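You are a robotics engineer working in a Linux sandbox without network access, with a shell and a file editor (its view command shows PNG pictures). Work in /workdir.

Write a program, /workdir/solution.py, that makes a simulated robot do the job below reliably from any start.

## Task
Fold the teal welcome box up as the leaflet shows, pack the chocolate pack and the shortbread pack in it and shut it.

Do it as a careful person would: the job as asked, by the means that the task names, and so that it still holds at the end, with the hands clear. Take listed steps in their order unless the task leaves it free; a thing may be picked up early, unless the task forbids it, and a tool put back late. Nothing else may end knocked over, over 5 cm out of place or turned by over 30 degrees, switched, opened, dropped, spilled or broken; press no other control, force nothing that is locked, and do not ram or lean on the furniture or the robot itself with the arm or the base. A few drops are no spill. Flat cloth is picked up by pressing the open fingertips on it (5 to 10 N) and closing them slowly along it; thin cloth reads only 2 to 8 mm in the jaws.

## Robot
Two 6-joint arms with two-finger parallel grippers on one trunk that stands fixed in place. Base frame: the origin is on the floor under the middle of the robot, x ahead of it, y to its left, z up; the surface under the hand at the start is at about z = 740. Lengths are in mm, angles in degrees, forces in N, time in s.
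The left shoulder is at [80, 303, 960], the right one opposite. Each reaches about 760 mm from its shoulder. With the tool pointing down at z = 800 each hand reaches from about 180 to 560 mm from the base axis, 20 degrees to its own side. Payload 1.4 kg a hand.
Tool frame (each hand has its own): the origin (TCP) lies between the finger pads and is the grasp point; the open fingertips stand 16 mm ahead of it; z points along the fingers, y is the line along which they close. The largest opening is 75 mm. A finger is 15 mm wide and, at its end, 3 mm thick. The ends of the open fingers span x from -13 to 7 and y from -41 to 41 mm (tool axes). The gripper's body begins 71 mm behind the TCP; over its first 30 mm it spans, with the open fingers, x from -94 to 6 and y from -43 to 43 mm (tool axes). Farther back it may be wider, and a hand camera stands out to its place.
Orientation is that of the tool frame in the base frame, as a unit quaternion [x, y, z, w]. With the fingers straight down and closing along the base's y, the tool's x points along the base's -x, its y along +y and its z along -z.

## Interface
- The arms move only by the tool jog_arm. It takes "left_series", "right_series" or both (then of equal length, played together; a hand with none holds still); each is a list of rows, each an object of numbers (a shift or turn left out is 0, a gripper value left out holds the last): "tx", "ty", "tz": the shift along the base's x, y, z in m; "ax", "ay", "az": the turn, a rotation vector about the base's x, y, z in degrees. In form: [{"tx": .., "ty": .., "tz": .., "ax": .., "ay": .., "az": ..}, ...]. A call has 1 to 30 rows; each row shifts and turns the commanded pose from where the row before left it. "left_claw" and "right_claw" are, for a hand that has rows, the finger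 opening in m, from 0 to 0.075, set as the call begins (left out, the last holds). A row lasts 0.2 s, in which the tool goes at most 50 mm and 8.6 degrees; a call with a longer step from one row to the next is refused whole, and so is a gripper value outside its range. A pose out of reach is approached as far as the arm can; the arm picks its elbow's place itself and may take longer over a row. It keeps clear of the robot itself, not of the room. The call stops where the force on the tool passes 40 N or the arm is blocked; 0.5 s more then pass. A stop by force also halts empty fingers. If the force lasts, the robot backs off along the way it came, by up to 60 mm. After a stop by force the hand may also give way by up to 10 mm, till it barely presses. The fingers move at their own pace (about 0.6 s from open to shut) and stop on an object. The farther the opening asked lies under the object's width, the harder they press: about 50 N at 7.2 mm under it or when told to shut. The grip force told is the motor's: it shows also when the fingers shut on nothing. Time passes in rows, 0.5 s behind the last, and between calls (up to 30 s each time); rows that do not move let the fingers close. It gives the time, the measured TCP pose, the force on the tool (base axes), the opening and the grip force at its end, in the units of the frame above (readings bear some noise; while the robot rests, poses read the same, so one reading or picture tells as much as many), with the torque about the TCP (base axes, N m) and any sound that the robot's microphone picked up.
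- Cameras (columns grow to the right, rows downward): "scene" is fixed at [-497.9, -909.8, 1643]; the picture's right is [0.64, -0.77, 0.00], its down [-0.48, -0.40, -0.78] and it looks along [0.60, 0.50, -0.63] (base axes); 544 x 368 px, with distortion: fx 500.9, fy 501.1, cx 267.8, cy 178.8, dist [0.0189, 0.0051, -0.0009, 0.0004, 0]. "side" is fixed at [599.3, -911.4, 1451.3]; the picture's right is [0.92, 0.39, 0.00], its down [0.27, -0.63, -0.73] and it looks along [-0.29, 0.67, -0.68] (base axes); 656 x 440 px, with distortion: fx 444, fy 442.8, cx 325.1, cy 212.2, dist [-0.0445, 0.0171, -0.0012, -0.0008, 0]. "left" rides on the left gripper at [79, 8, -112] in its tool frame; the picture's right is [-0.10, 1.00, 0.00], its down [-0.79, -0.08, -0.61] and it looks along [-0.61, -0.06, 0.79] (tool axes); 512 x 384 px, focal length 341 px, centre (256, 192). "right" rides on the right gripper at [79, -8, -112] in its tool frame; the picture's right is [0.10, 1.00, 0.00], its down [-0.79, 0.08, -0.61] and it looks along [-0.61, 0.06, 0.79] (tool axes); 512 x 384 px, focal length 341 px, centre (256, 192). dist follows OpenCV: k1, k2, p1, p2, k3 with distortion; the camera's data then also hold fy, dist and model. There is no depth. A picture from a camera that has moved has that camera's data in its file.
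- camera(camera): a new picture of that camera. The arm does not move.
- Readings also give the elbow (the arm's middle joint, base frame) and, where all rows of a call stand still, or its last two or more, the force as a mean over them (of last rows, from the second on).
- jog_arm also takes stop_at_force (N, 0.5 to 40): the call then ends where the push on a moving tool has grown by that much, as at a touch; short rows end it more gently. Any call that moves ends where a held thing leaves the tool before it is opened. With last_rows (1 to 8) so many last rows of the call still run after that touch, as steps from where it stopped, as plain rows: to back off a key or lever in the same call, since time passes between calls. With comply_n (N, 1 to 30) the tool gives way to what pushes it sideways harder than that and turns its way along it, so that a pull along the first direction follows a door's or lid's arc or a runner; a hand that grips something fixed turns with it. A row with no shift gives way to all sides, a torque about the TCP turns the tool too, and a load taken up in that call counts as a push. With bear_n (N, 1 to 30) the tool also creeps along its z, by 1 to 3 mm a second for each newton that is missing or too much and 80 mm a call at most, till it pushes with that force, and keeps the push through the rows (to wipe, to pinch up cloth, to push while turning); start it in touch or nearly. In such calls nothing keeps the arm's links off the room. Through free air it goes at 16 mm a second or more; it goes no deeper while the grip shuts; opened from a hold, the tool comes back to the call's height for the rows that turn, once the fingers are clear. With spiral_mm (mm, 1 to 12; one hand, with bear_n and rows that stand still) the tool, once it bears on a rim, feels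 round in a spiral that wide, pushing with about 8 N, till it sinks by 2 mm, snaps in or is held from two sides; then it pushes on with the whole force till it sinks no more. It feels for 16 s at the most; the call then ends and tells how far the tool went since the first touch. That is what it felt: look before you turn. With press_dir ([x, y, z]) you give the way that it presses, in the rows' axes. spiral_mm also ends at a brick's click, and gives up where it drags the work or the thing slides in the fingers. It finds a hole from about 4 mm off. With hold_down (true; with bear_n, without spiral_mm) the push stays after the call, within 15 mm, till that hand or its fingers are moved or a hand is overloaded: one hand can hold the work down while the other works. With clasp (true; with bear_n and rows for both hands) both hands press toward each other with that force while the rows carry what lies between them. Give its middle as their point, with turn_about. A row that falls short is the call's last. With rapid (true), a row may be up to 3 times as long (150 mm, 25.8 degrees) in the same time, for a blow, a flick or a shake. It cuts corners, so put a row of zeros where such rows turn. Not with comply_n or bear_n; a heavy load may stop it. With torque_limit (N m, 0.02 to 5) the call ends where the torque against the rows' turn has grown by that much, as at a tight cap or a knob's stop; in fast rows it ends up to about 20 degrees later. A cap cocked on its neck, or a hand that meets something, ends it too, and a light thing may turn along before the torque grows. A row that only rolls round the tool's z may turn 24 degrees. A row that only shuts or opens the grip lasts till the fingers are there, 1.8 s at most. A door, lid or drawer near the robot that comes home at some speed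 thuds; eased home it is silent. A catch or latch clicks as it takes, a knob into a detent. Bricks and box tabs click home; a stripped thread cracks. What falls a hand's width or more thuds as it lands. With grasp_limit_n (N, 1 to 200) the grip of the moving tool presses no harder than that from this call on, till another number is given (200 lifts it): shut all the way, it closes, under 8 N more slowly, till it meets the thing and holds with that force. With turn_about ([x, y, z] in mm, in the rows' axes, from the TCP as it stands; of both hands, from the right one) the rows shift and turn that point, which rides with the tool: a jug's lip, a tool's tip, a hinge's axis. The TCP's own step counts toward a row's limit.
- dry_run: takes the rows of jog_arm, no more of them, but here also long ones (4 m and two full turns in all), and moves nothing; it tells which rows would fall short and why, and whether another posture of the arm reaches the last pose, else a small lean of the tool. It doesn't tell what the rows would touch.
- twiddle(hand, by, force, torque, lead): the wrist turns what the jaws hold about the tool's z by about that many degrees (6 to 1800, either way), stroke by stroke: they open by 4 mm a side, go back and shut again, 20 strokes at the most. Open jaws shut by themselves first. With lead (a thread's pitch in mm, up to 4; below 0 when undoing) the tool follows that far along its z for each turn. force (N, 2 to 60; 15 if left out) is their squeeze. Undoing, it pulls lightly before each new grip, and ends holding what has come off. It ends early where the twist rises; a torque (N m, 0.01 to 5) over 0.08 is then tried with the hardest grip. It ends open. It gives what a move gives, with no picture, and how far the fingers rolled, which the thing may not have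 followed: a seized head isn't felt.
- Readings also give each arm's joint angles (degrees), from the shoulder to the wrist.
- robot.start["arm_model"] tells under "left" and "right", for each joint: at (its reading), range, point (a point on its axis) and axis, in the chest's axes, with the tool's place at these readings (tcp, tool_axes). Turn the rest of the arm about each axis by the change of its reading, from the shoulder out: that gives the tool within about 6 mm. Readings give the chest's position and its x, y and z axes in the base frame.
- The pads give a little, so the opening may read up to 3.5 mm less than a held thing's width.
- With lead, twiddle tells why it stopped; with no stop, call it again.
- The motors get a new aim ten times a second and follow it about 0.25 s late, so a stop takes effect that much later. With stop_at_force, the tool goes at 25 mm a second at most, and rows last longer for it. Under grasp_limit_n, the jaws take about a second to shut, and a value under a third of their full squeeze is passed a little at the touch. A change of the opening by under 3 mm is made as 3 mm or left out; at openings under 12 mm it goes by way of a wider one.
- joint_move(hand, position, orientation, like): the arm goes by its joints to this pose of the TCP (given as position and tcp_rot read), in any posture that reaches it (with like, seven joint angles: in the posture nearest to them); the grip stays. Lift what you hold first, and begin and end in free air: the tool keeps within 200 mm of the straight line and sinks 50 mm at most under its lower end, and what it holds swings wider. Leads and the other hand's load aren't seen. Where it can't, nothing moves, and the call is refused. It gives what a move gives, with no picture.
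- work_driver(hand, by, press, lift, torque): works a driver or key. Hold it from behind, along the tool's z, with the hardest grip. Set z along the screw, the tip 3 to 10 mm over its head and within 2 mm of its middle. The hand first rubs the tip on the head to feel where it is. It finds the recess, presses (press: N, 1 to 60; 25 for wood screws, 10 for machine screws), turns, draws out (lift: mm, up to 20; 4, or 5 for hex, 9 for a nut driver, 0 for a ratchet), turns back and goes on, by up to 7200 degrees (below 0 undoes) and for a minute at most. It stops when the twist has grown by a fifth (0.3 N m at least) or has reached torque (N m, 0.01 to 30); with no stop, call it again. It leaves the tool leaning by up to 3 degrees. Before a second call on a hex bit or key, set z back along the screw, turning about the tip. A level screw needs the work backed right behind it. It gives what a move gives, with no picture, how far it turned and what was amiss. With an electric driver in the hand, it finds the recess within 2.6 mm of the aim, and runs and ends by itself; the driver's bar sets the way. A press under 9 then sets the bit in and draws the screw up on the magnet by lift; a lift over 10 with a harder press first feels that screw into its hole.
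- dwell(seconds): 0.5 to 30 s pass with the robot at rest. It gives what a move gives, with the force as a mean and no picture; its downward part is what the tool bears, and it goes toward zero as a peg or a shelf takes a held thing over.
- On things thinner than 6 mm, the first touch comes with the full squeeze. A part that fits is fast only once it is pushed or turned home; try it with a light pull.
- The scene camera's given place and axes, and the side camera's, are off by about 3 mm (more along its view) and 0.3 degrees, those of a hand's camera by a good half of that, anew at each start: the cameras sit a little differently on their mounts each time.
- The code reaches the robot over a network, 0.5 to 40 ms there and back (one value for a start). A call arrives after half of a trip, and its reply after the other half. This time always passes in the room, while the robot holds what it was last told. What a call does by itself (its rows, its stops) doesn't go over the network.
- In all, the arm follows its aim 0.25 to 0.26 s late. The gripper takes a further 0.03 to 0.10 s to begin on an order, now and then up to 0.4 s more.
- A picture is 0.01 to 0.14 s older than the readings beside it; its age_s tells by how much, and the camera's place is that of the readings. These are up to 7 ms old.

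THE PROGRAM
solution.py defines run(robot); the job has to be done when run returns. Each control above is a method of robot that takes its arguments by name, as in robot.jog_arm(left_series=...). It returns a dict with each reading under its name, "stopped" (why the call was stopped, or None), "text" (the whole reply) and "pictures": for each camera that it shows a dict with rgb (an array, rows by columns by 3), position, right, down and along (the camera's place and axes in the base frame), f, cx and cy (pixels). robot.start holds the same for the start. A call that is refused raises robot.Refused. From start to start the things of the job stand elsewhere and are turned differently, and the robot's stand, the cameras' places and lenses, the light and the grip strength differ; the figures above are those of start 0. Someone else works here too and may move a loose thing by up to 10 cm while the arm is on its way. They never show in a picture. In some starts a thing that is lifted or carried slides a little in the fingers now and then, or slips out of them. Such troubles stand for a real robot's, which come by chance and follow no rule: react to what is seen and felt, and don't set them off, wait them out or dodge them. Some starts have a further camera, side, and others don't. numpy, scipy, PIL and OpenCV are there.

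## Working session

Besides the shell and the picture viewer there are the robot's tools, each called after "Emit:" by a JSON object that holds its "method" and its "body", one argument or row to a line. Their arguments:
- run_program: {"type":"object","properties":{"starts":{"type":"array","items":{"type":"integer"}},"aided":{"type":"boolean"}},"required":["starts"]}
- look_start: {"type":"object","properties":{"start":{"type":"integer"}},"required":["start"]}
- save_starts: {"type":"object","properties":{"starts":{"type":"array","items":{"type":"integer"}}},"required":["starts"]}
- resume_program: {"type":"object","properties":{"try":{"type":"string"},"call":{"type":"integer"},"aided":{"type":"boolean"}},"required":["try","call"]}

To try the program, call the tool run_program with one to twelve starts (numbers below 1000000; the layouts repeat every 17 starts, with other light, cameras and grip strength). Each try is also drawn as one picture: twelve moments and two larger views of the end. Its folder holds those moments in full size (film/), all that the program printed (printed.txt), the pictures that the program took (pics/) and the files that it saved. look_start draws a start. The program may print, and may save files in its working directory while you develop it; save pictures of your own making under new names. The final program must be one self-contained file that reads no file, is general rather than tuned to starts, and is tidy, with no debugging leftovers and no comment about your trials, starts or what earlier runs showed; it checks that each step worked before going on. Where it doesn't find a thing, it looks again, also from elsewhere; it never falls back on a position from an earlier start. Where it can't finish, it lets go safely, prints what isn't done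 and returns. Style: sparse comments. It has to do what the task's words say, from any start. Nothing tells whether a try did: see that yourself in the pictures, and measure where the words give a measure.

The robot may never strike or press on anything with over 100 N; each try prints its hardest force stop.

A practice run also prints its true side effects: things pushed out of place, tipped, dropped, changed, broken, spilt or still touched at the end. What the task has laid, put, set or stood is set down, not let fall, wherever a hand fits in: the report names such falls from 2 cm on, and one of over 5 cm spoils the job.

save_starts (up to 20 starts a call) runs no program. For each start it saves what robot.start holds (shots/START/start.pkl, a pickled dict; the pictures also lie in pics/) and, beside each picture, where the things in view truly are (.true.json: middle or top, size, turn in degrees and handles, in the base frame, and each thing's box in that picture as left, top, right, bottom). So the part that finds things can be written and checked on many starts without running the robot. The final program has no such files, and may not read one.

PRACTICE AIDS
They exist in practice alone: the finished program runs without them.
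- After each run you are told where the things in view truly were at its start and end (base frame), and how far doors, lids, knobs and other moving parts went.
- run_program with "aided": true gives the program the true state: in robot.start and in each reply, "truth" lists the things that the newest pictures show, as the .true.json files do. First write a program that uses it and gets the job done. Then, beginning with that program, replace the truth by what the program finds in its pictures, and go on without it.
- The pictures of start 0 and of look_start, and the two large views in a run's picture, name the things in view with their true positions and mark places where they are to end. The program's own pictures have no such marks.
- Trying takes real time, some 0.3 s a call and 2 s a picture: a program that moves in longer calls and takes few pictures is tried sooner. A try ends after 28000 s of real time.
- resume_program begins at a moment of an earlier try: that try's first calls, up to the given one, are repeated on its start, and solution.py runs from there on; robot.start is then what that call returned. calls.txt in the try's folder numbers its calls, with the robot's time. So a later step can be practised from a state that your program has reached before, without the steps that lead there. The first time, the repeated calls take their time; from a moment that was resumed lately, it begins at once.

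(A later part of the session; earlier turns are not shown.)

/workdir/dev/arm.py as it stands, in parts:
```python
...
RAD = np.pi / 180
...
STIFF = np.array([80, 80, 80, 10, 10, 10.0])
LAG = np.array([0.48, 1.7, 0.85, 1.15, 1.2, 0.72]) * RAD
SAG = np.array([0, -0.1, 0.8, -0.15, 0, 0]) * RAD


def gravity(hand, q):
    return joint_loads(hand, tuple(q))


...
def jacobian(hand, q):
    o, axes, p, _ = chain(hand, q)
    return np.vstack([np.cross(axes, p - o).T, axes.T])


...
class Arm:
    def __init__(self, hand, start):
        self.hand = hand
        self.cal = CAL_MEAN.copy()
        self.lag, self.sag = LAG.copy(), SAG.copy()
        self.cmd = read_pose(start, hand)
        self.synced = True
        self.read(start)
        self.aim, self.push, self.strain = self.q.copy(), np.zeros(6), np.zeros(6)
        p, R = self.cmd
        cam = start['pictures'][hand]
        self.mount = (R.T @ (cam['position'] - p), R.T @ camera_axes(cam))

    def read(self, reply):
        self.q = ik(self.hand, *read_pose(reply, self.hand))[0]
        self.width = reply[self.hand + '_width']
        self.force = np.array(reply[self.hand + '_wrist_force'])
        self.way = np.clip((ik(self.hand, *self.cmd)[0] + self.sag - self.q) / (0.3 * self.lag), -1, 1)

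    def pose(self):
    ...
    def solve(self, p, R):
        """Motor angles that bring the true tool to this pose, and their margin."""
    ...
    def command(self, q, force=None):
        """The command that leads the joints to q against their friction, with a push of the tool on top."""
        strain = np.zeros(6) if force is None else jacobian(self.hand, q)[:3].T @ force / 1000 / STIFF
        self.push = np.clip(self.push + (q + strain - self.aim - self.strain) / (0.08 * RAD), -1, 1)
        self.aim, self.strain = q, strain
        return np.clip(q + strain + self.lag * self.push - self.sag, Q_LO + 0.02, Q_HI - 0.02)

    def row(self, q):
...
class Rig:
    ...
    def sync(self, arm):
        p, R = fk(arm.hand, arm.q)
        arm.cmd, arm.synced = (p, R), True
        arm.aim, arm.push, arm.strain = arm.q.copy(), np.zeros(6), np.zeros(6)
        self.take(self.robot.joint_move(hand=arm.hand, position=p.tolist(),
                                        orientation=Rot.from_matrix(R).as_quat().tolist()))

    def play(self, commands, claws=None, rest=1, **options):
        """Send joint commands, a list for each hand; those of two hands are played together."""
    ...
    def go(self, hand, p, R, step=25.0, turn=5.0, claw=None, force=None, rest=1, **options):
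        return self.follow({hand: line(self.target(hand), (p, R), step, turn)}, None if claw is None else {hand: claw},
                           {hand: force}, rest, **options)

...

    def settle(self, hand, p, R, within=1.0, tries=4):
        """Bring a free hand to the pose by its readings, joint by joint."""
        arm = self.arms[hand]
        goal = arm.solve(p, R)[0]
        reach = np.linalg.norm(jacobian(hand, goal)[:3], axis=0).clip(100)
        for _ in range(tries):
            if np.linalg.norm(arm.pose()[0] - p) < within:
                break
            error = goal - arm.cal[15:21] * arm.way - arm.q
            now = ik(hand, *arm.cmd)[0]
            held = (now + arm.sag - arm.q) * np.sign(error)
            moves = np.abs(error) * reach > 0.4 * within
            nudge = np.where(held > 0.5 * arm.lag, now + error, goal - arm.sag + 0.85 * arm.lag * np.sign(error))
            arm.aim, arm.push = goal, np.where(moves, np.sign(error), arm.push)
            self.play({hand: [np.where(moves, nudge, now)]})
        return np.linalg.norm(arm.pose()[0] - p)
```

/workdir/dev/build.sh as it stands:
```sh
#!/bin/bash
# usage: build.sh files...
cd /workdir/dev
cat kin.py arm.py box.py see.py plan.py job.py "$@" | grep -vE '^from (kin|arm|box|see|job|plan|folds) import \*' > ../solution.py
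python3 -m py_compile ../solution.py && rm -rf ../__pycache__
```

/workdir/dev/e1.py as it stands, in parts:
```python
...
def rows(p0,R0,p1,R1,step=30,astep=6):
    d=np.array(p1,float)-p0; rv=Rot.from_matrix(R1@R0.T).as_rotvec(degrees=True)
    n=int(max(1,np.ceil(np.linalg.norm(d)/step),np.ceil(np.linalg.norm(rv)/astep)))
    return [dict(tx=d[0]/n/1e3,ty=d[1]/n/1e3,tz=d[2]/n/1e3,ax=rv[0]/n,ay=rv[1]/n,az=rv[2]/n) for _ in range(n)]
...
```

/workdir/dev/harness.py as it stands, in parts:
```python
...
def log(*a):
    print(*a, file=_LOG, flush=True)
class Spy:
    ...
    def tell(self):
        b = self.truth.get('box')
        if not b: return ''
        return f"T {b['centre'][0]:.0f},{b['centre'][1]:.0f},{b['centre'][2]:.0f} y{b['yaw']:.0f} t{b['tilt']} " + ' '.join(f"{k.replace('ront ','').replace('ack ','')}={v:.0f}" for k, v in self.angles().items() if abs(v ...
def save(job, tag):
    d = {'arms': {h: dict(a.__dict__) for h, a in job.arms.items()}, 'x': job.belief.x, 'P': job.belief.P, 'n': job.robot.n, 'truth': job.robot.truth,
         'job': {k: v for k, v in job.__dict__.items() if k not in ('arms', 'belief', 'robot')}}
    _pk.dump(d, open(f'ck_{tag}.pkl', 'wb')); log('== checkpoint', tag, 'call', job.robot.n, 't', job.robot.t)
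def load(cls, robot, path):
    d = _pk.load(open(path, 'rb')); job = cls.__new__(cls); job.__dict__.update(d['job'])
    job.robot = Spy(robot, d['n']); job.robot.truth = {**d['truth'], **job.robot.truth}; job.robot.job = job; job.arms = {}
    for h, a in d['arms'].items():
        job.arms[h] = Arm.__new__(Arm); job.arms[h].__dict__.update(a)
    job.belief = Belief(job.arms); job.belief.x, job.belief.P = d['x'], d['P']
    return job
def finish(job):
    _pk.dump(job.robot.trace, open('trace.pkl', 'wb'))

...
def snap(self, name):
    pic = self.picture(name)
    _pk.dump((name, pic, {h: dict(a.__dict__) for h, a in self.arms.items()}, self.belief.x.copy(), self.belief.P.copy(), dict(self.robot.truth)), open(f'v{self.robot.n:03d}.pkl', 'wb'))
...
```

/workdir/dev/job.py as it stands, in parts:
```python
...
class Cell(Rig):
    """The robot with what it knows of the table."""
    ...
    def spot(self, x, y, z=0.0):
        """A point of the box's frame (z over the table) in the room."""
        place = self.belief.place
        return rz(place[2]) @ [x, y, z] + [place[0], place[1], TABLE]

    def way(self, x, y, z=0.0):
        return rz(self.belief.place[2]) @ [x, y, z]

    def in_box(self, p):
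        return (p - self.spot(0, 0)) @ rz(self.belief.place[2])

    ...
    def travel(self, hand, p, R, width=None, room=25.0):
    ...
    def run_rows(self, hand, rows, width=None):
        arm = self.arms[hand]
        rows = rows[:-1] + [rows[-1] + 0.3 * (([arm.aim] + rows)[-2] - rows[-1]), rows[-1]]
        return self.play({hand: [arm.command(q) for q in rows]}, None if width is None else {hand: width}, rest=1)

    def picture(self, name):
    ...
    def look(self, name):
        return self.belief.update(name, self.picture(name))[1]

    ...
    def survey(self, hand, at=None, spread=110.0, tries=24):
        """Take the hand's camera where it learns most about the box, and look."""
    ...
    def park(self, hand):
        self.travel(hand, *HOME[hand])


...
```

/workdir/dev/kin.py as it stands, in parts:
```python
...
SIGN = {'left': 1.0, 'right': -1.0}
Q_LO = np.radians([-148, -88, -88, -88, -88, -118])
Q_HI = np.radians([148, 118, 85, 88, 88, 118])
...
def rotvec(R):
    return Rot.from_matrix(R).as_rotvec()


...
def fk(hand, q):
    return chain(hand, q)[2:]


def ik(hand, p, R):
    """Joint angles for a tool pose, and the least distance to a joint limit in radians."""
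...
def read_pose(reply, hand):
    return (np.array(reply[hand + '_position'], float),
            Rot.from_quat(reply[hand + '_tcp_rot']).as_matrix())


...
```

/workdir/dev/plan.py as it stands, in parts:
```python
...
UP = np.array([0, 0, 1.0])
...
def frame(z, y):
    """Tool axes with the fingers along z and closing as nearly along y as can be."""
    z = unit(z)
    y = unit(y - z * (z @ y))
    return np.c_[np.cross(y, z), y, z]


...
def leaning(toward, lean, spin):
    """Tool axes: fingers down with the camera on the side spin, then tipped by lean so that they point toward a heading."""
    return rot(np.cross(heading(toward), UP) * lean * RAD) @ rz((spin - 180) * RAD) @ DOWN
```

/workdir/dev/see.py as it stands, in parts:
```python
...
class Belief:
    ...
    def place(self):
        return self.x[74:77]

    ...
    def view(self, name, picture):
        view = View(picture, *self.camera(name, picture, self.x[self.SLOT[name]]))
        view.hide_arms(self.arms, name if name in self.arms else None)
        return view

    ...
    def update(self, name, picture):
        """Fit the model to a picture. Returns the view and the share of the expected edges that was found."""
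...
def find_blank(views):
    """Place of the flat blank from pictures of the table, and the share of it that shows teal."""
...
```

```bash
cd /workdir/dev; cat > a7.py <<'EOF'
from arm import *
import pickle
from scipy.optimize import least_squares
np.set_printoptions(precision=2, suppress=True, linewidth=200)
tr=pickle.load(open('../runs/006_start10/trace.pkl','rb'))
for h in SIGN:
    D=[]
    for n,name,k,r,st in tr:
        if name!='jog_arm' or h+'_series' not in k: continue
        cmd,push,sy=st[h]
        qc=ik(h,*cmd)[0]; q=ik(h,*read_pose(r,h))[0]
        J=jacobian(h,q); J[:3]/=1000
        D.append((n,qc-q,J,np.array(r[h+'_wrist_force']),np.array(r[h+'_torque']),gravity(h,q)))
    def pred(x,d):
        tau=x[:6]*d[1]+np.r_[0,x[6:9],0,0]+np.r_[0,x[9:11],0,0,0]*d[5]
        F=-np.linalg.lstsq(d[2][:3].T,tau,rcond=None)[0]
        T=-np.linalg.lstsq(d[2][3:,3:].T,tau[3:],rcond=None)[0]
        T2=-np.linalg.lstsq(d[2][3:].T,tau+d[2][:3].T@F,rcond=None)[0]
        return np.r_[F,T,T2]
    s=least_squares(lambda x:np.concatenate([pred(x,d)[:3]-d[3] for d in D]),np.r_[STIFF,0,0,0,0,0])
    print(h,s.x,np.sqrt(np.mean(s.fun**2)))
    x=np.r_[s.x[:3],10,10,10,s.x[6:]]
    for d in D[:24]:
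        p=pred(s.x,d);p2=pred(x,d)
        print(d[0],p[:3],d[3],'|',p2[3:6],p2[6:],d[4])
EOF
python3 a7.py
```

```text
left [  45.51   51.78  138.48   25.9   -19.67 -189.77    0.3    -4.5    -1.29   -0.05    1.07] 2.811000066747399
2 [-5.91  6.48  4.05] [-10.5   7.8  -0.1] | [ 1.16  0.9  -0.39] [ 0.12 -0.25 -0.06] [0.16 0.01 0.12]
4 [ 3.92 -5.07 -1.32] [ 6.3 -6.7  1.5] | [ 1.12  0.99 -0.17] [ 0.43  0.64 -0.1 ] [ 0.03  0.14 -0.1 ]
6 [ 6.25 -3.27 -3.06] [ 8.5 -1.5 -0.5] | [ 0.62  1.35 -0.48] [0.3  0.52 0.03] [0.11 0.13 0.15]
8 [-3.65  2.83  3.82] [-11.8   6.7  -0.6] | [ 0.67  0.93 -0.98] [ 0.1  -0.07 -0.2 ] [ 0.07 -0.2  -0.07]
10 [ 6.15 -2.71 -3.86] [ 7.  -3.1 -1.2] | [ 0.79  1.24 -0.19] [0.07 0.64 0.1 ] [-0.05  0.21  0.02]
12 [-5.91  2.16  3.94] [-8.3  1.3  1.9] | [ 0.71  0.83 -0.4 ] [ 0.38 -0.4  -0.13] [ 0.09 -0.11  0.1 ]
14 [-1.66 -2.44 -3.78] [ 1.9 -0.7 -4. ] | [-0.55  0.94 -0.24] [ 0.06  0.08 -0.13] [-0.07 -0.13 -0.1 ]
29 [ 3.98 -2.52  1.15] [1.1 0.4 2.9] | [1.32 0.95 0.04] [0.28 0.45 0.06] [0.12 0.09 0.14]
30 [ 5.18 -4.85 -6.41] [ 4.9 -3.5 -3.8] | [1.34 0.91 0.02] [0.26 0.37 0.05] [0.13 0.07 0.09]
31 [-2.68  0.98 -2.4 ] [-0.4 -0.3 -5.6] | [ 1.05  0.56 -0.07] [ 0.24 -0.18 -0.05] [-0.04 -0.18 -0.03]
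32 [-3.93  2.27  6.04] [ 1.5 -1.   5.3] | [ 1.26  0.77 -0.08] [ 0.42 -0.09 -0.03] [ 0.13  0.01 -0.03]
33 [-3.46  2.05  5.29] [-0.9 -0.4  4. ] | [ 1.08  0.92 -0.27] [ 0.3   0.02 -0.07] [ 0.06  0.11 -0.08]
34 [-2.33  1.53  5.13] [-2.1 -1.   5. ] | [ 1.2   1.02 -0.23] [ 0.3   0.12 -0.04] [ 0.03  0.13 -0.08]
35 [-2.1   1.24  6.11] [-1.1  0.  10.7] | [ 1.21  0.85 -0.14] [ 0.35  0.07 -0.04] [ 0.23  0.13 -0.06]
36 [-0.78  0.15  6.58] [-1.6  1.1 10.7] | [0.78 0.41 0.01] [0.3  0.02 0.  ] [0.22 0.11 0.05]
right [131.17  20.75 196.56   8.81  -8.34 225.32  -2.59   1.88  -1.25   0.19  -0.22] 2.2890762867021075
1 [ 5.24 -0.96  4.04] [6.3 0.3 4.3] | [ 0.81  1.37 -0.04] [ 0.5   0.92 -0.06] [ 0.18  0.04 -0.06]
15 [-0.75 -0.92  3.06] [-1.3 -1.   3.4] | [-0.25  1.5   0.5 ] [ 0.09  0.59 -0.05] [-0.12  0.17 -0.09]
17 [-4.29 -5.68  1.52] [-7.9 -6.7 -1.1] | [-0.58  1.02  0.06] [ 0.38  0.24 -0.02] [ 0.17 -0.02 -0.11]
19 [2.8  2.13 3.33] [5.6 4.  1.9] | [-0.48  0.95  0.16] [-0.87  0.56  0.37] [0.16 0.   0.12]
21 [-6.83  3.41 -1.76] [-7.1  2.6 -1.1] | [0.05 1.   0.45] [-0.21 -0.    0.15] [-0.15 -0.09 -0.05]
23 [ 4.19 -2.68 -1.24] [ 6.8 -3.2 -0.4] | [-0.59  1.45  1.12] [0.13 0.86 0.33] [-0.16  0.07  0.03]
25 [-3.96 -7.18 -0.49] [-8.9 -9.3 -2.4] | [-0.55  0.89 -0.13] [ 0.6   0.36 -0.25] [ 0.18  0.03 -0.14]
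27 [ 2.73 -2.11  0.08] [ 6.3 -1.5  4.4] | [0.38 1.42 0.22] [0.01 0.84 0.19] [-0.07  0.14  0.04]
37 [-4.56 -5.21  3.05] [-10.8  -3.2   1.2] | [-0.75  1.41  0.92] [ 0.2   0.14 -0.  ] [-0.18  0.11 -0.07]
39 [ 5.25 -0.44  1.73] [ 1.3 -0.4  3.1] | [-0.7   1.35  0.9 ] [-0.04  0.55 -0.06] [-0.21  0.12 -0.07]
40 [11.53  3.31 -1.58] [ 5.6 -0.2 -0.8] | [-0.76  1.41  0.91] [-0.16  0.87 -0.13] [-0.17  0.05 -0.09]
41 [ 7.51  4.85 -1.5 ] [ 8.8  2.7 -1.5] | [-0.71  1.39  0.88] [-0.55  0.6  -0.01] [-0.21  0.13 -0.08]
42 [-4.49 -3.11  0.51] [-2.5  0.  -3. ] | [-0.61  1.01  0.61] [ 0.06  0.06 -0.  ] [-0.12 -0.12 -0.09]
43 [ 4.73  1.11 -0.71] [ 6.4  1.6 -1.6] | [-0.72  1.33  0.85] [-0.14  0.53 -0.06] [-0.15  0.13 -0.11]
44 [ 1.27 -1.33  2.72] [1.7 0.  6.5] | [-0.27  1.48  0.9 ] [ 0.22  0.43 -0.06] [-0.04 -0.03 -0.06]
47 [14.83  3.04 -4.94] [10.8  0.4 -1.1] | [-0.73  0.89  1.02] [-0.    0.81 -0.01] [-0.16 -0.07  0.09]
48 [ 5.11 -1.51 -3.65] [ 4.6 -0.5 -3.6] | [-0.58  0.59  0.78] [0.27 0.35 0.02] [ 0.   -0.2   0.03]
49 [ 6.51 -0.91 -4.41] [ 7.8  0.8 -5.9] | [-0.36  0.61  0.74] [ 0.44  0.48 -0.05] [ 0.07 -0.16  0.03]
50 [ 9.4   0.07 -4.78] [ 6.  -0.1 -4.2] | [-0.3   0.56  0.66] [ 0.43  0.62 -0.09] [ 0.17 -0.18 -0.03]
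53 [11.94  2.76 -5.09] [ 9.8  2.  -3.1] | [-0.49  1.03  1.  ] [ 0.04  0.77 -0.01] [-0.03 -0.24  0.07]
54 [ 8.7   2.2  -3.77] [10.3  1.  -3.6] | [-0.48  1.07  0.94] [-0.01  0.63  0.01] [-0.01 -0.16  0.11]
55 [ 5.83  0.68 -2.96] [10.6  1.3 -2.7] | [-0.53  1.27  1.02] [0.1  0.57 0.  ] [-0.09  0.05  0.06]
58 [ 6.01  0.34 -2.78] [10.9  1.5 -1.9] | [-0.56  1.3   1.06] [0.18 0.59 0.  ] [-0.09  0.08  0.08]
59 [ 9.21  1.93 -3.88] [11.1  1.2 -3.2] | [-0.57  1.36  1.17] [0.12 0.75 0.01] [-0.07  0.06  0.07]
```

```bash
cd /workdir/dev; cat > x2.py <<'EOF'
def run(robot):
    J = load(Cell, robot, '/workdir/runs/006_start10/ck_cal.pkl'); robot = J.robot
    h = 'left'; A = J.arms[h]
    R = leaning(-30, 20, 150)
    p = J.spot(0, 0, 60)
    J.travel(h, p, R, 0)
    q0 = A.aim.copy()
    rec = []
    def put(q, tag, rest=0):
        J.play({h: [q]}, rest=rest)
        r = robot.trace[-1][3]
        rec.append((tag, q.copy(), A.q.copy(), A.force.copy(), np.array(r[h + '_torque']), robot.t))
    for grp in ([0, 2, 4], [1, 3, 5]):
        m = np.zeros(6); m[grp] = 1
        a = 0
        for d, n in ((.3, 12), (-.3, 24), (.3, 16), (0, 3), (.1, 8), (0, 2), (-1.5, 4), (0, 2), (1.5, 4), (0, 2)):
            for _ in range(n):
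                a += d
                put(q0 + m * a * RAD, 'free')
    J.sync(A)
    for R in (leaning(-30, 0, 150), leaning(-30, 35, 150), leaning(-30, 35, 90)):
        p = J.spot(0, 0, 18)
        J.travel(h, p + [0, 0, 15], R, 0)
        for z in list(range(12, -40, -4)) + list(range(-40, 13, 8)):
            put(A.solve(p + [0, 0, z], R)[0], 'press')
            if np.linalg.norm(A.force) > 30: break
        J.sync(A); J.go(h, p + [0, 0, 25], R)
    _pk.dump(rec, open('rec.pkl', 'wb')); finish(J)
EOF
./build.sh harness.py x2.py; head -40 ../runs/006_start10/calls.txt | cut -c1-100 | tail -14
```

```text
27 63.8 s jog_arm
28 63.8 s camera
29 67.8 s jog_arm
30 68.7 s jog_arm
31 69.6 s jog_arm
32 70.5 s jog_arm
33 71.5 s jog_arm
34 72.8 s jog_arm
35 73.7 s jog_arm
36 74.7 s jog_arm
37 79.8 s jog_arm
38 79.8 s camera
39 81.2 s jog_arm
40 82.2 s jog_arm
```

Emit:
{"method": "resume_program", "body": {
  "try": "006_start10",
  "call": 28,
  "aided": true
}}

```text
start 10: the program ran to its end; ended at 240 s after 225 calls; force stops 0; side effects: none; picture: runs/007_start10/film.png
truly, at the start (base frame, mm): teal welcome box middle [354.0, -43.0, 741.0], turned 177.0 degrees; chocolate pack middle [479.0, 314.0, 749.0], turned 81.0 degrees; teal welcome box inside top [354.0, -45.0, 743.0], turned 177.0 degrees; shortbread pack middle [265.0, 203.0, 750.0], turned 0.0 degrees; teal welcome box right side middle [238.0, -37.0, 741.0], turned to 0.0 degrees (shut 90.0, open 0.0); teal welcome box inner wall middle [363.0, 118.0, 741.0], turned to 0.0 degrees (shut 90.0, open 0.0); teal welcome box right front ear middle [244.0, 70.0, 741.0], turned to -0.0 degrees (shut 90.0, open 0.0); teal welcome box wall top middle [362.0, 91.0, 741.0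], turned to -0.0 degrees (shut 90.0, open 0.0); teal welcome box right back ear middle [232.0, -142.0, 741.0], turned to 0.0 degrees (shut 90.0, open 0.0); teal welcome box front wall middle [360.0, 63.0, 741.0], turned to -0.0 degrees (shut 90.0, open 0.0); teal welcome box back wall middle [348.0, -150.0, 741.0], turned to -0.0 degrees (shut 90.0, open 0.0); teal welcome box left side middle [470.0, -50.0, 741.0], turned to 0.0 degrees (shut 90.0, open 0.0); teal welcome box right lid wing middle [237.0, -248.0, 741.0], turned to 0.0 degrees (shut 90.0, open 0.0); teal welcome box left front ear middle [476.0, 57.0, 741.0], turned to -0.0 degrees (shut 90.0, open 0.0); teal welcome box left back ear middle [464.0, -155.0, 741.0], turned to 0.0 degrees (shut 90.0, open 0.0); teal welcome box lid middle [342.0, -250.0, 741.0], turned to 0.0 degrees (shut 90.0, open 0.0)
truly, at the end (base frame, mm): teal welcome box middle [366.0, -50.0, 742.0], turned 178.0 degrees; chocolate pack middle [479.0, 314.0, 749.0], turned 81.0 degrees; teal welcome box inside top [366.0, -52.0, 743.0], turned 178.0 degrees; shortbread pack middle [265.0, 203.0, 750.0], turned 0.0 degrees; teal welcome box front wall middle [370.0, 56.0, 742.0], turned to 0.0 degrees (shut 90.0, open 0.0); teal welcome box right side middle [250.0, -47.0, 742.0], turned to 0.0 degrees (shut 90.0, open 0.0); teal welcome box back wall middle [363.0, -157.0, 742.0], turned to -0.0 degrees (shut 90.0, open 0.0); teal welcome box left side middle [482.0, -54.0, 742.0], turned to 0.1 degrees (shut 90.0, open 0.0); teal welcome box wall top middle [371.0, 84.0, 742.0], turned to -0.0 degrees (shut 90.0, open 0.0); teal welcome box right front ear middle [254.0, 61.0, 742.0], turned to 0.0 degrees (shut 90.0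, open 0.0); teal welcome box right back ear middle [247.0, -152.0, 742.0], turned to 0.1 degrees (shut 90.0, open 0.0); teal welcome box inner wall middle [371.0, 111.0, 742.0], turned to -0.0 degrees (shut 90.0, open 0.0); teal welcome box left front ear middle [486.0, 53.0, 742.0], turned to -0.0 degrees (shut 90.0, open 0.0); teal welcome box left back ear middle [479.0, -160.0, 742.0], turned to 0.0 degrees (shut 90.0, open 0.0); teal welcome box lid middle [360.0, -257.0, 741.0], turned to 0.0 degrees (shut 90.0, open 0.0); teal welcome box right lid wing middle [254.0, -257.0, 742.0], turned to 0.0 degrees (shut 90.0, open 0.0)
truly, parts that move: teal welcome box right side turns from 90 (shut) to 0 (open) degrees: 0 at the start, 0 to 0 on the way, 0 at the end; teal welcome box inner wall turns from 90 (shut) to 0 (open) degrees: 0 at the start, 0 to 0 on the way, -0 at the end; teal welcome box right front ear turns from 90 (shut) to 0 (open) degrees: -0 at the start, -0 to -0 on the way, 0 at the end; teal welcome box wall top turns from 90 (shut) to 0 (open) degrees: -0 at the start, -0 to -0 on the way, -0 at the end; teal welcome box right back ear turns from 90 (shut) to 0 (open) degrees: 0 at the start, 0 to 0.1 on the way, 0.1 at the end; teal welcome box front wall turns from 90 (shut) to 0 (open) degrees: -0 at the start, -0 to -0 on the way, 0 at the end; teal welcome box back wall turns from 90 (shut) to 0 (open) degrees: -0 at the start, -0 to -0 on the way, -0 at the end; teal welcome box left side turns from 90 (shut) to 0 (open) degrees: 0 at the start, 0 to 0.1 on the way, 0.1 at the end
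```

```bash
cd /workdir/dev; python3 -c "import matplotlib; print(matplotlib.__version__)"; cat > a8.py <<'EOF'
from arm import *
import pickle
np.set_printoptions(precision=2, suppress=True, linewidth=200)
rec=pickle.load(open('../runs/007_start10/rec.pkl','rb'))
free=[r for r in rec if r[0]=='free']; n=len(free)//2
for k,grp in ((0,[0,2,4]),(1,[1,3,5])):
    q0=free[0][1]
    print(grp)
    for j in grp:
        print(j,'e',' '.join(f"{np.degrees(r[1][j]-r[2][j]):.2f}" for r in free[k*n:(k+1)*n]))
for r in rec:
    if r[0]=='press': print(np.degrees(r[1]-r[2]),r[3],r[4],fk('left',r[2])[0].round(1))
EOF
python3 a8.py
```

```text
[0, 2, 4]
0 e 0.18 0.36 0.57 0.70 0.67 0.58 0.70 0.60 0.42 0.49 0.46 0.55 0.25 0.17 -0.05 -0.28 -0.54 -0.61 -0.68 -0.48 -0.64 -0.58 -0.46 -0.67 -0.32 -0.39 -0.51 -0.34 -0.34 -0.39 -0.39 -0.33 -0.30 -0.32 -0.51 -0.43 -0.09 0.01 0.16 0.43 0.66 0.38 0.59 0.27 0.58 0.57 0.57 0.57 0.65 0.49 0.74 0.60 0.61 0.60 0.60 0.67 0.52 0.52 0.48 0.58 0.50 0.58 0.64 0.62 0.61 -0.42 -0.28 -0.26 -0.34 -0.32 -0.32 0.70 0.53 0.48 0.47 0.47 0.48
2 e 1.12 0.95 0.72 0.54 0.70 0.58 0.76 0.68 0.33 0.29 0.46 0.86 0.52 0.35 0.13 -0.31 -0.71 -0.49 -0.76 -0.93 -0.94 -1.16 -1.32 -1.15 -1.29 -1.37 -1.69 -1.20 -1.26 -1.22 -1.19 -1.27 -1.32 -1.00 -0.91 -0.94 -0.57 -0.42 -0.28 0.02 0.33 0.27 0.51 0.06 0.21 0.43 0.59 0.61 0.95 0.73 0.74 0.42 0.48 0.45 0.45 0.51 0.63 0.69 0.38 -0.00 0.02 0.19 0.27 0.27 0.24 -1.20 -1.43 -1.81 -1.39 -1.52 -1.50 -0.30 0.75 0.53 -0.22 -0.28 -0.08
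4 e 0.24 0.54 0.90 1.06 1.24 1.24 1.16 1.04 1.20 1.16 1.27 1.25 0.95 0.59 0.29 0.08 -0.20 -0.45 -0.72 -0.99 -1.03 -1.03 -1.35 -1.11 -1.32 -1.38 -1.19 -1.14 -1.30 -1.35 -1.32 -1.42 -1.36 -1.36 -1.20 -1.12 -0.91 -0.64 -0.30 -0.11 0.11 0.43 0.65 0.99 0.99 1.00 1.13 1.17 1.01 1.37 1.05 1.12 1.02 1.02 1.02 1.13 1.19 1.33 1.36 1.19 1.18 0.92 1.04 1.04 1.05 -0.43 -1.30 -1.50 -1.29 -1.10 -1.10 0.14 1.01 1.27 1.26 1.08 1.05
[1, 3, 5]
1 e -0.17 0.23 0.48 0.78 1.03 1.26 1.61 1.68 1.50 1.73 1.68 1.38 1.08 0.85 0.54 0.30 0.02 -0.29 -0.60 -0.85 -1.14 -1.44 -1.71 -1.95 -2.18 -2.41 -2.31 -2.06 -2.35 -2.22 -2.34 -2.32 -2.05 -2.02 -2.22 -2.14 -1.82 -1.50 -1.25 -0.93 -0.66 -0.35 -0.04 0.25 0.54 0.81 1.07 1.34 1.59 1.66 1.42 1.52 1.51 1.51 1.50 1.60 1.63 1.74 1.56 1.66 1.76 1.59 1.61 1.60 1.60 0.22 -1.20 -2.50 -1.89 -1.81 -1.81 -0.36 1.08 1.51 1.49 1.46 1.46
3 e -0.07 0.43 0.72 1.12 1.14 0.98 1.28 1.18 0.65 0.84 1.13 0.97 0.55 0.36 -0.00 -0.22 -0.53 -0.82 -0.82 -0.94 -0.91 -1.16 -1.16 -1.03 -0.98 -1.14 -0.85 -0.79 -1.28 -1.30 -1.40 -1.51 -1.32 -1.47 -1.65 -1.10 -0.50 -0.17 0.06 0.41 0.64 0.99 1.40 1.21 1.44 1.25 1.43 0.96 1.15 1.12 0.91 0.97 0.84 0.84 0.83 0.96 0.91 1.05 0.89 1.02 1.15 1.11 1.04 1.06 1.08 -0.32 -1.49 -1.81 -1.48 -1.19 -1.21 0.32 1.58 1.32 1.10 0.93 0.93
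5 e 0.31 0.50 0.77 0.83 0.94 0.91 0.76 1.04 0.71 1.06 0.92 0.76 0.44 0.12 -0.09 -0.40 -0.73 -0.86 -0.96 -0.65 -0.81 -0.89 -0.98 -0.98 -1.04 -1.15 -1.01 -0.96 -0.70 -0.69 -0.53 -0.70 -0.55 -0.76 -0.54 -0.99 -0.49 -0.19 -0.02 0.27 0.60 0.95 0.76 0.76 0.71 1.05 0.74 0.97 0.64 0.95 0.83 0.77 0.53 0.53 0.52 0.60 0.71 0.80 0.89 0.98 1.09 1.03 0.96 0.96 0.97 -0.56 -0.97 -1.20 -1.06 -0.71 -0.72 0.68 0.67 0.98 1.08 0.82 0.82
[ 0.25  0.09  0.6  -0.64 -0.24 -0.05] [ 3.1 -3.7  0.3] [ 0.12  0.06 -0.04] [353.6 -65.7 774.9]
[ 0.2   0.33  0.16 -0.63 -0.11 -0.09] [ 4.7 -4.3  0.2] [ 0.14  0.04 -0.03] [352.6 -64.4 771.1]
[ 0.22  0.75  0.19 -0.47 -0.23 -0.08] [ 3.4 -3.9  2.3] [0.11 0.06 0.02] [354.2 -66.  770.4]
[ 0.22  1.11  0.35 -0.67 -0.16 -0.08] [ 1.  -1.5  2.7] [ 0.09  0.05 -0.07] [354.9 -67.1 769.9]
[ 0.2   1.42  0.24 -0.62 -0.2  -0.  ] [ 0.4 -2.2  2.9] [ 0.07  0.08 -0.04] [355.6 -67.5 767.9]
[ 0.16  1.83  0.26 -0.73 -0.12 -0.03] [-2.6  2.8  2.9] [ 0.1   0.06 -0.04] [356.4 -68.3 767.2]
[ 0.19  1.89  0.17 -0.61 -0.19 -0.01] [-1.1  0.6  3.5] [ 0.1   0.08 -0.03] [356.6 -68.6 763.3]
[ 0.18  1.81  0.22 -0.68 -0.12 -0.02] [-1.5  2.3  3.7] [ 0.12  0.08 -0.05] [356.5 -68.5 758.9]
[ 0.16  2.26  0.25 -1.15 -0.12 -0.03] [-4.4  2.6  5.2] [ 0.21  0.04 -0.06] [356.5 -68.3 758.6]
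[ 0.17  2.66  0.38 -1.68 -0.12 -0.02] [-0.1  0.   7.1] [ 0.24  0.09 -0.01] [356.5 -68.4 758.4]
[ 0.17  3.06  0.48 -2.19 -0.12 -0.03] [-0.8 -0.1  9.4] [0.27 0.1  0.02] [356.6 -68.4 758.1]
[ 0.17  3.5   0.53 -2.67 -0.12 -0.03] [-1.9  0.8 11.2] [0.29 0.12 0.03] [356.6 -68.4 757.8]
[ 0.22  3.76  0.94 -3.49 -0.16  0.02] [-0.4 -0.2 12. ] [0.28 0.14 0.02] [356.4 -68.6 757.6]
[ 0.23  4.14  1.02 -3.96 -0.16  0.04] [-1.   0.4 12.8] [0.24 0.16 0.02] [356.4 -68.8 757.1]
[ 0.21  3.41  0.65 -2.7  -0.13  0.01] [ 0.1 -1.2 10.8] [ 0.18  0.08 -0.02] [356.5 -68.8 757.6]
[ 0.2   2.6   0.46 -1.69 -0.13  0.01] [ 1.  -1.3  9.1] [ 0.09  0.02 -0.01] [356.4 -68.7 758.2]
[ 0.21  1.76  0.31 -0.71 -0.13  0.01] [ 0.6 -1.9  6.1] [ 0.11 -0.04 -0.03] [356.4 -68.8 758.8]
[ 0.19  0.98  0.04  0.34 -0.13 -0.01] [ 2.6 -3.6  3.9] [ 0.04 -0.08  0.01] [356.5 -68.7 759.4]
[ 0.18  0.17 -0.18  1.11 -0.1  -0.01] [-1.8  2.4  0.8] [-0.01 -0.11 -0.05] [355.9 -68.1 760. ]
[ 0.21 -0.55 -0.53  1.18 -0.15  0.06] [-2.1  1.9 -1.9] [-0.07 -0.05 -0.01] [353.1 -65.1 761. ]
[-0.08  0.09  0.63 -0.47  0.11  0.02] [ 1.2 -0.4  0.5] [ 0.    0.07 -0.06] [352.6 -65.7 788. ]
[-0.08  0.66  0.86 -1.4   0.17  0.09] [ 1.6 -0.2  2.2] [ 0.07  0.11 -0.03] [352.4 -65.7 787.7]
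[-0.14  1.21  0.9  -1.33  0.2  -0.  ] [-0.5  0.4  4.3] [0.09 0.08 0.  ] [354.  -67.2 788.2]
[-0.17  1.48  0.9  -1.45  0.21  0.06] [-0.3 -1.9  4.6] [ 0.09  0.12 -0.04] [354.5 -67.5 786.1]
[-0.09  1.65  0.96 -1.75  0.11 -0.  ] [ 0.2 -0.6  4.1] [0.07 0.12 0.01] [354.2 -67.6 783.1]
[-0.06  1.57  0.85 -1.65  0.15  0.06] [ 0.4 -0.2  3.7] [ 0.12  0.08 -0.02] [353.6 -67.4 778. ]
[-0.07  1.56  0.76 -1.45  0.1   0.02] [ 0.9 -0.4  4.3] [0.12 0.06 0.  ] [353.9 -67.4 773.8]
[-0.09  2.03  0.82 -1.63  0.13  0.04] [-1.1  1.6  7.4] [ 0.14  0.12 -0.01] [354.8 -68.5 773.4]
[-0.07  2.51  0.81 -1.51  0.11  0.05] [-2.4  2.4  9.1] [ 0.14  0.2  -0.05] [355.9 -70.3 773.3]
[-0.05  2.89  0.9  -1.35  0.09  0.02] [-2.   3.6 10.9] [ 0.12  0.24 -0.05] [357.4 -72.5 773.1]
[-0.04  3.21  0.9  -0.78 -0.04  0.14] [-3.8  4.6 12.7] [ 0.15  0.25 -0.06] [359.4 -75.1 772.8]
[-0.09  3.68  0.7  -0.16 -0.08  0.11] [-4.1  6.2 13.6] [ 0.14  0.24 -0.08] [361.4 -76.9 772.9]
[-0.1   3.99  0.88  0.08 -0.13  0.01] [-3.9  5.9 13.2] [ 0.15  0.28 -0.09] [363.6 -79.4 772.9]
[-0.06  4.3   0.77  0.81 -0.28  0.11] [-6.3  8.5 15.4] [ 0.16  0.28 -0.06] [365.4 -81.9 772.5]
[-0.07  3.    0.84  2.1  -0.14  0.02] [-3.   5.5 10.7] [ 0.09  0.2  -0.08] [365.3 -82.3 773.3]
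[-0.12  1.7   0.78  3.55 -0.21  0.05] [-0.9  2.   6.2] [-0.04  0.1  -0.07] [365.8 -82.1 773.9]
[-0.03  0.45  0.84  4.71 -0.23  0.02] [ 0.9 -0.9  1.2] [-0.06 -0.02 -0.06] [365.4 -82.8 774.9]
[-0.05 -0.57  0.82  5.12 -0.21  0.05] [ 2.4 -2.9 -1.6] [-0.17 -0.14  0.  ] [364.3 -81.1 775.5]
[-0.04 -1.16  0.74  3.71 -0.27  0.05] [ 4.  -3.1 -4.4] [-0.01 -0.02 -0.02] [360.1 -75.  775.3]
[-0.04 -1.68  0.54  2.34 -0.33  0.04] [ 2.6 -4.5 -3.6] [-0.13 -0.09  0.02] [355.7 -68.5 775.4]
[ 0.1   0.04  1.39 -0.53 -0.22  0.13] [ 1.7 -2.9  0.4] [ 0.02 -0.02  0.01] [352.3 -73.1 792.5]
[ 0.11  0.68  1.08 -1.26 -0.26  0.21] [ 0.8 -1.4  2.5] [0.07 0.04 0.  ] [351.  -70.7 790.5]
[ 0.1   1.31  1.1  -1.61 -0.2   0.16] [ 0.7 -1.3  2.8] [ 0.12  0.05 -0.01] [351.4 -71.5 790.7]
[ 0.09  1.52  0.9  -1.48 -0.11  0.16] [0.7 0.  3.1] [0.14 0.06 0.03] [351.2 -71.5 787.4]
[ 0.08  1.39  0.89 -1.52 -0.31  0.2 ] [ 0.8 -0.2  3.3] [0.09 0.04 0.06] [351.4 -70.6 782.4]
[ 0.11  1.55  0.86 -1.52 -0.28  0.3 ] [ 0.6 -0.2  4.5] [0.11 0.05 0.  ] [351.3 -71.2 779.4]
[ 0.05  1.33  0.9  -1.57 -0.28  0.2 ] [-0.9  0.   4.4] [ 0.13  0.09 -0.03] [351.5 -70.4 773.7]
[ 0.04  1.89  0.93 -1.9  -0.23  0.24] [-1.8  1.6  4.1] [ 0.05  0.18 -0.03] [352.  -71.3 773.5]
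[ 0.16  2.34  0.91 -1.73 -0.45  0.26] [-2.4  3.7  7.6] [ 0.13  0.16 -0.02] [352.6 -73.3 773.4]
[ 0.1   2.68  0.86 -1.31 -0.83  0.19] [-2.4  3.2  9.3] [0.13 0.22 0.02] [354.9 -74.3 773. ]
[ 0.13  2.97  0.79 -0.68 -1.3   0.14] [-4.   5.2 10.5] [0.13 0.22 0.01] [357.  -76.  772.7]
[ 0.14  3.43  0.67 -0.32 -1.58  0.09] [-4.3  4.7 12.3] [0.18 0.19 0.  ] [358.5 -77.3 772.7]
[ 0.12  3.73  0.73 -0.09 -2.02 -0.13] [-5.3  7.  12.6] [ 0.15  0.19 -0.01] [360.7 -78.4 772.4]
[ 0.21  4.07  0.59  0.54 -2.64 -0.19] [-6.6  7.8 14.2] [0.15 0.17 0.01] [362.5 -79.8 772.4]
[ 0.16  2.71  0.76  1.78 -2.44 -0.36] [-3.6  4.8 10. ] [ 0.01  0.12 -0.03] [362.7 -80.2 772.9]
[ 0.19  1.32  0.83  3.21 -2.62 -0.33] [-1.3  1.3  6.5] [-0.06  0.02  0.03] [362.9 -80.3 773.4]
[ 0.24  0.02  0.93  4.39 -2.66 -0.29] [ 0.8 -0.9  0.7] [-0.02 -0.13  0.1 ] [362.7 -80.7 774.1]
[ 0.18 -0.72  0.99  3.82 -2.15 -0.33] [ 2.3 -2.8 -3.4] [0.02 0.09 0.16] [360.3 -78.1 774.9]
[ 0.24 -1.36  1.03  2.44 -1.69 -0.22] [ 2.1 -4.9 -3.2] [-0.07 -0.21 -0.01] [356.  -73.8 774.9]
[ 0.21 -1.95  0.9   1.06 -1.38 -0.24] [ 3.  -5.1 -5.1] [-0.04 -0.14  0.02] [352.1 -67.9 774.9]Traceback (most recent call last):
  File "<string>", line 1, in <module>
    import matplotlib; print(matplotlib.__version__)
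    ^^^^^^^^^^^^^^^^^
ModuleNotFoundError: No module named 'matplotlib'
```

```bash
cd /workdir/dev; python3 - <<'EOF'
s=open('arm.py').read()
s=s.replace('''LAG = np.array([0.48, 1.7, 0.85, 1.15, 1.2, 0.72]) * RAD
SAG = np.array([0, -0.1, 0.8, -0.15, 0, 0]) * RAD
''','''# How far each joint trails its command: by friction, by friction under load, at rest, and by sag under load.
TRAIL_MEAN = np.array([[0.45, 1.55, 0.9, 1.15, 1.2, 0.8], [0, 0.3, 0, 0, 0, 0], [0, -0.2, 0.3, -0.15, 0, 0], [0] * 6]).T * RAD
TRAIL_SD = np.array([[0.15, 0.3, 0.25, 0.3, 0.3, 0.25], [0.01, 0.2, 0.05, 0.1, 0.05, 0.05],
                     [0.05, 0.5, 0.6, 0.3, 0.1, 0.1], [0.01, 0.3, 0.2, 0.3, 0.15, 0.15]]).T * RAD
LOAD_MID, LOAD_SPAN = np.array([0, 7.5, 4.6, 0.3, 0, 0]), np.array([1, 4, 1, 0.6, 0.4, 0.4])
''')
s=s.replace('''        self.lag, self.sag = LAG.copy(), SAG.copy()
''','''        self.trail, self.trail_var = TRAIL_MEAN.copy(), np.array([np.diag(sd ** 2) for sd in TRAIL_SD])
''')
s=s.replace('''        self.way = np.clip((ik(self.hand, *self.cmd)[0] + self.sag - self.q) / (0.3 * self.lag), -1, 1)
''','''        self.behind = ik(self.hand, *self.cmd)[0] - self.q
        lag, sag = self.band(self.q)
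        self.way = np.clip((self.behind - sag) / (0.3 * lag), -1, 1)

    def band(self, q):
        """Half the width and the middle of the band of commands that leave each joint standing at q."""
        load = (gravity(self.hand, q) - LOAD_MID) / LOAD_SPAN
        return self.trail[:, 0] + self.trail[:, 1] * load, self.trail[:, 2] + self.trail[:, 3] * load

    def learn(self, moved):
        """Refine the bands after a free move that ended with these joint steps."""
        load = (gravity(self.hand, self.q) - LOAD_MID) / LOAD_SPAN
        for j in np.flatnonzero(np.abs(moved) > 0.7 * RAD):
            h = np.array([self.push[j], self.push[j] * load[j], 1, load[j]])
            gain = self.trail_var[j] @ h / (h @ self.trail_var[j] @ h + (0.25 * RAD) ** 2)
            self.trail[j] += gain * np.clip(self.behind[j] - h @ self.trail[j], -RAD, RAD)
            self.trail_var[j] += np.diag([1, 0, 4, 0]) * (0.02 * RAD) ** 2 - np.outer(gain, h @ self.trail_var[j])
''')
s=s.replace('''        return np.clip(q + strain + self.lag * self.push - self.sag, Q_LO + 0.02, Q_HI - 0.02)
''','''        lag, sag = self.band(q)
        return np.clip(q + strain + lag * self.push + sag, Q_LO + 0.02, Q_HI - 0.02)
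''')
i=s.index('    def settle(self')
s=s[:i]+'''    def settle(self, hand, p, R, within=1.0, tries=5, point=(0, 0, 16)):
        """Bring a point of a free hand to its place by the readings, with the joints that answer best."""
        arm = self.arms[hand]
        goal = p + R @ point
        for k in range(tries + 1):
            at, axes = arm.pose()
            error = np.r_[goal - at - axes @ point, 25 * rotvec(R @ axes.T)]
            if np.linalg.norm(error[:3]) < within or k == tries:
                return np.linalg.norm(error[:3])
            J = jacobian(hand, arm.q)
            J = np.vstack([J[:3] + np.cross(J[3:].T, axes @ point).T, 25 * J[3:]])
            lag, sag = arm.band(arm.q)
            taut = (arm.behind - sag) / lag
            reach = np.linalg.norm(J[:3], axis=0)
            best = (np.inf, None)
            for use in JOINT_SETS:
                step = np.zeros(6)
                step[use] = np.linalg.solve(J[:, use].T @ J[:, use] + 100 * np.eye(use.sum()), J[:, use].T @ error)
                doubt = JITTER * reach * np.where(taut * np.sign(step) > 0.6, 1, 1.6) * use
                cost = ((J @ step - error) ** 2).sum() + (doubt ** 2).sum()
                best = min(best, (cost, step), key=lambda b: b[0])
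            step, now = best[1], arm.q + arm.behind
            fresh = arm.q + step + sag + 0.9 * lag * np.sign(step)
            nudge = np.where(taut * np.sign(step) > 0.8, now + step, fresh)
            arm.aim, arm.push = arm.q + step, np.where(step != 0, np.sign(step), np.clip(taut, -1, 1))
            self.play({hand: [np.where(step != 0, nudge, now)]})
'''
s=s.replace('''def gravity(hand, q):''','''JITTER = np.array([0.08, 0.1, 0.2, 0.12, 0.1, 0.1]) * RAD
JOINT_SETS = [np.array([k >> j & 1 for j in range(6)], bool) for k in range(1, 64)]


def gravity(hand, q):''',1)
open('arm.py','w').write(s)
s=open('job.py').read()
s=s.replace('''        return self.play({hand: [arm.command(q) for q in rows]}, None if width is None else {hand: width}, rest=1)
''','''        moved = rows[-1] - ([arm.aim] * 3 + rows)[-4]
        if self.play({hand: [arm.command(q) for q in rows]}, None if width is None else {hand: width}):
            arm.learn(moved * (moved * arm.push > 0) * (np.abs(arm.push) == 1))
''')
open('job.py','w').write(s)
EOF
cat > x3.py <<'EOF'
def tipoff(R, side, w):
    ys = [side * w / 2] if side else [-3, 3]
    c = np.array([(x, y, 16) for x in (-5, 6) for y in ys])
    return c[(c @ R.T)[:, 2].argmin()]
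def boot(robot):
    robot = Spy(robot); J = Cell(robot); robot.job = J; B = J.belief
    J.fixtures = np.array([(555 + .72 * z, y, 740 + z) for y in range(-400, 40, 15) for z in range(0, 270, 10)])
    pic = robot.start['pictures']['scene']
    B.place[:] = find_blank([B.view('scene', pic)])[0]; B.update('scene', pic)
    J.park('right')
    for h in ('left', 'right'):
        for k in range(6): J.survey(h)
        J.park(h)
        log(np.degrees(J.arms[h].trail).round(2).T.tolist())
    J.look('scene')
    save(J, 'cal')
    return J
def run(robot):
    J = boot(robot); robot = J.robot
    L, Rr = J.arms['left'], J.arms['right']
    def tip(A, o): p, R2 = A.pose(); return J.in_box(p + R2 @ o)
    R = leaning(-40, 30, 140); oh = tipoff(R, 0, 0); p = J.spot(55, 10, 2.7) - R @ oh
    J.travel('left', p + [0, 0, 30], R, 0)
    J.go('left', p + [0, 0, 6], R, 10); log(tip(L, oh), J.settle('left', p + [0, 0, 6], R, point=oh), tip(L, oh))
    for f in (3, 12):
        J.go('left', p, R, 10, force=-UP * f); log('hold', f, tip(L, oh), L.force)
    out = J.way(-1, 0); up = UP
    R = frame(-UP - .1 * out + np.tan(30 * RAD) * np.array([0, 1, 0]), -out); o = tipoff(R, -1, 75)
    def pose(r, z): return J.spot(-91.5 - r, 25, z) - R @ o, R
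    J.travel('right', *pose(53, 30), 75); J.go('right', *pose(53, 6), 10); log(tip(Rr, o)); log('settle', J.settle('right', *pose(53, 6), .7, point=o), tip(Rr, o))
    J.go('right', *pose(53, 0), 3, force=-2 * up); log('down', tip(Rr, o), Rr.force)
    save(J, 'down')
    for f in (2.5, 5):
        J.go('right', *pose(49, 0), 3, force=-1 * up - f * out); log('in', tip(Rr, o), Rr.force, np.degrees(Rr.behind), robot.tell())
    for a in (2, 4, 7, 10, 15, 20, 25, 35, 45, 55, 65):
        c, s = np.cos(a * RAD), np.sin(a * RAD)
        J.go('right', *pose(49 * c, 49 * s), 5, force=-5 * (c * out + s * up) * (1 if a < 30 else .3)); log(a, tip(Rr, o), Rr.force, np.degrees(Rr.behind), robot.tell())
    for r in (0, -10, -20, -30, -38):
        J.go('right', *pose(r, 30), 6); log('push', r, tip(Rr, o), Rr.force, np.degrees(Rr.behind), robot.tell())
        J.go('right', *pose(42, 30), 10); log('  back', tip(Rr, o), robot.tell())
    robot.dwell(seconds=20); log(robot.tell())
    J.go('right', *pose(42, 100), 20); J.snap('right'); J.snap('side'); J.snap('scene'); log(robot.tell())
    save(J, 'end'); finish(J)
EOF
./build.sh harness.py x3.py
```

```text
(no output)
```

Emit:
{"method": "run_program", "body": {
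  "starts": [10],
  "aided": true
}}

```text
start 10: the program ran to its end; ended at 145 s after 69 calls; force stops 0; side effects: gift is still touched; picture: runs/008_start10/film.png
truly, at the start (base frame, mm): teal welcome box middle [354.0, -43.0, 741.0], turned 177.0 degrees; chocolate pack middle [479.0, 314.0, 749.0], turned 81.0 degrees; teal welcome box inside top [354.0, -45.0, 743.0], turned 177.0 degrees; shortbread pack middle [265.0, 203.0, 750.0], turned 0.0 degrees; teal welcome box right side middle [238.0, -37.0, 741.0], turned to 0.0 degrees (shut 90.0, open 0.0); teal welcome box inner wall middle [363.0, 118.0, 741.0], turned to 0.0 degrees (shut 90.0, open 0.0); teal welcome box right front ear middle [244.0, 70.0, 741.0], turned to -0.0 degrees (shut 90.0, open 0.0); teal welcome box wall top middle [362.0, 91.0, 741.0], turned to -0.0 degrees (shut 90.0, open 0.0); teal welcome box right back ear middle [232.0, -142.0, 741.0], turned to 0.0 degrees (shut 90.0, open 0.0); teal welcome box front wall middle [360.0, 63.0, 741.0], turned to -0.0 degrees (shut 90.0, open 0.0); teal welcome box back wall middle [348.0, -150.0, 741.0], turned to -0.0 degrees (shut 90.0, open 0.0); teal welcome box left side middle [470.0, -50.0, 741.0], turned to 0.0 degrees (shut 90.0, open 0.0); teal welcome box right lid wing middle [237.0, -248.0, 741.0], turned to 0.0 degrees (shut 90.0, open 0.0); teal welcome box left front ear middle [476.0, 57.0, 741.0], turned to -0.0 degrees (shut 90.0, open 0.0); teal welcome box left back ear middle [464.0, -155.0, 741.0], turned to 0.0 degrees (shut 90.0, open 0.0); teal welcome box lid middle [342.0, -250.0, 741.0], turned to 0.0 degrees (shut 90.0, open 0.0)
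truly, at the end (base frame, mm): teal welcome box middle [353.0, -45.0, 741.0], turned 176.0 degrees; chocolate pack middle [479.0, 314.0, 749.0], turned 81.0 degrees; teal welcome box inside top [353.0, -46.0, 743.0], turned 176.0 degrees; shortbread pack middle [265.0, 203.0, 750.0], turned 0.0 degrees; teal welcome box right side middle [237.0, -36.0, 742.0], turned to 0.0 degrees (shut 90.0, open 0.0); teal welcome box back wall middle [345.0, -151.0, 741.0], turned to 0.0 degrees (shut 90.0, open 0.0); teal welcome box left side middle [469.0, -53.0, 742.0], turned to 0.1 degrees (shut 90.0, open 0.0); teal welcome box right back ear middle [230.0, -142.0, 742.0], turned to 0.0 degrees (shut 90.0, open 0.0); teal welcome box front wall middle [360.0, 61.0, 742.0], turned to 0.0 degrees (shut 90.0, open 0.0); teal welcome box right front ear middle [245.0, 71.0, 742.0], turned to -0.0 degrees (shut 90.0, open 0.0); teal welcome box left back ear middle [461.0, -158.0, 742.0], turned to 0.0 degrees (shut 90.0, open 0.0); teal welcome box wall top middle [362.0, 89.0, 742.0], turned to -0.0 degrees (shut 90.0, open 0.0); teal welcome box inner wall middle [364.0, 117.0, 742.0], turned to -0.0 degrees (shut 90.0, open 0.0); teal welcome box left front ear middle [476.0, 54.0, 742.0], turned to -0.0 degrees (shut 90.0, open 0.0); teal welcome box lid middle [338.0, -251.0, 742.0], turned to -0.0 degrees (shut 90.0, open 0.0); teal welcome box right lid wing middle [232.0, -247.0, 742.0], turned to 0.0 degrees (shut 90.0, open 0.0)
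truly, parts that move: teal welcome box right side turns from 90 (shut) to 0 (open) degrees: 0 at the start, 0 to 0 on the way, 0 at the end; teal welcome box inner wall turns from 90 (shut) to 0 (open) degrees: 0 at the start, 0 to 0 on the way, -0 at the end; teal welcome box right front ear turns from 90 (shut) to 0 (open) degrees: -0 at the start, -0 to -0 on the way, -0 at the end; teal welcome box wall top turns from 90 (shut) to 0 (open) degrees: -0 at the start, -0 to -0 on the way, -0 at the end; teal welcome box right back ear turns from 90 (shut) to 0 (open) degrees: 0 at the start, 0 to 0 on the way, 0 at the end; teal welcome box front wall turns from 90 (shut) to 0 (open) degrees: -0 at the start, -0 to -0 on the way, 0 at the end; teal welcome box back wall turns from 90 (shut) to 0 (open) degrees: -0 at the start, -0 to -0 on the way, 0 at the end; teal welcome box left side turns from 90 (shut) to 0 (open) degrees: 0 at the start, 0 to 6.6 on the way, 0.1 at the end
```

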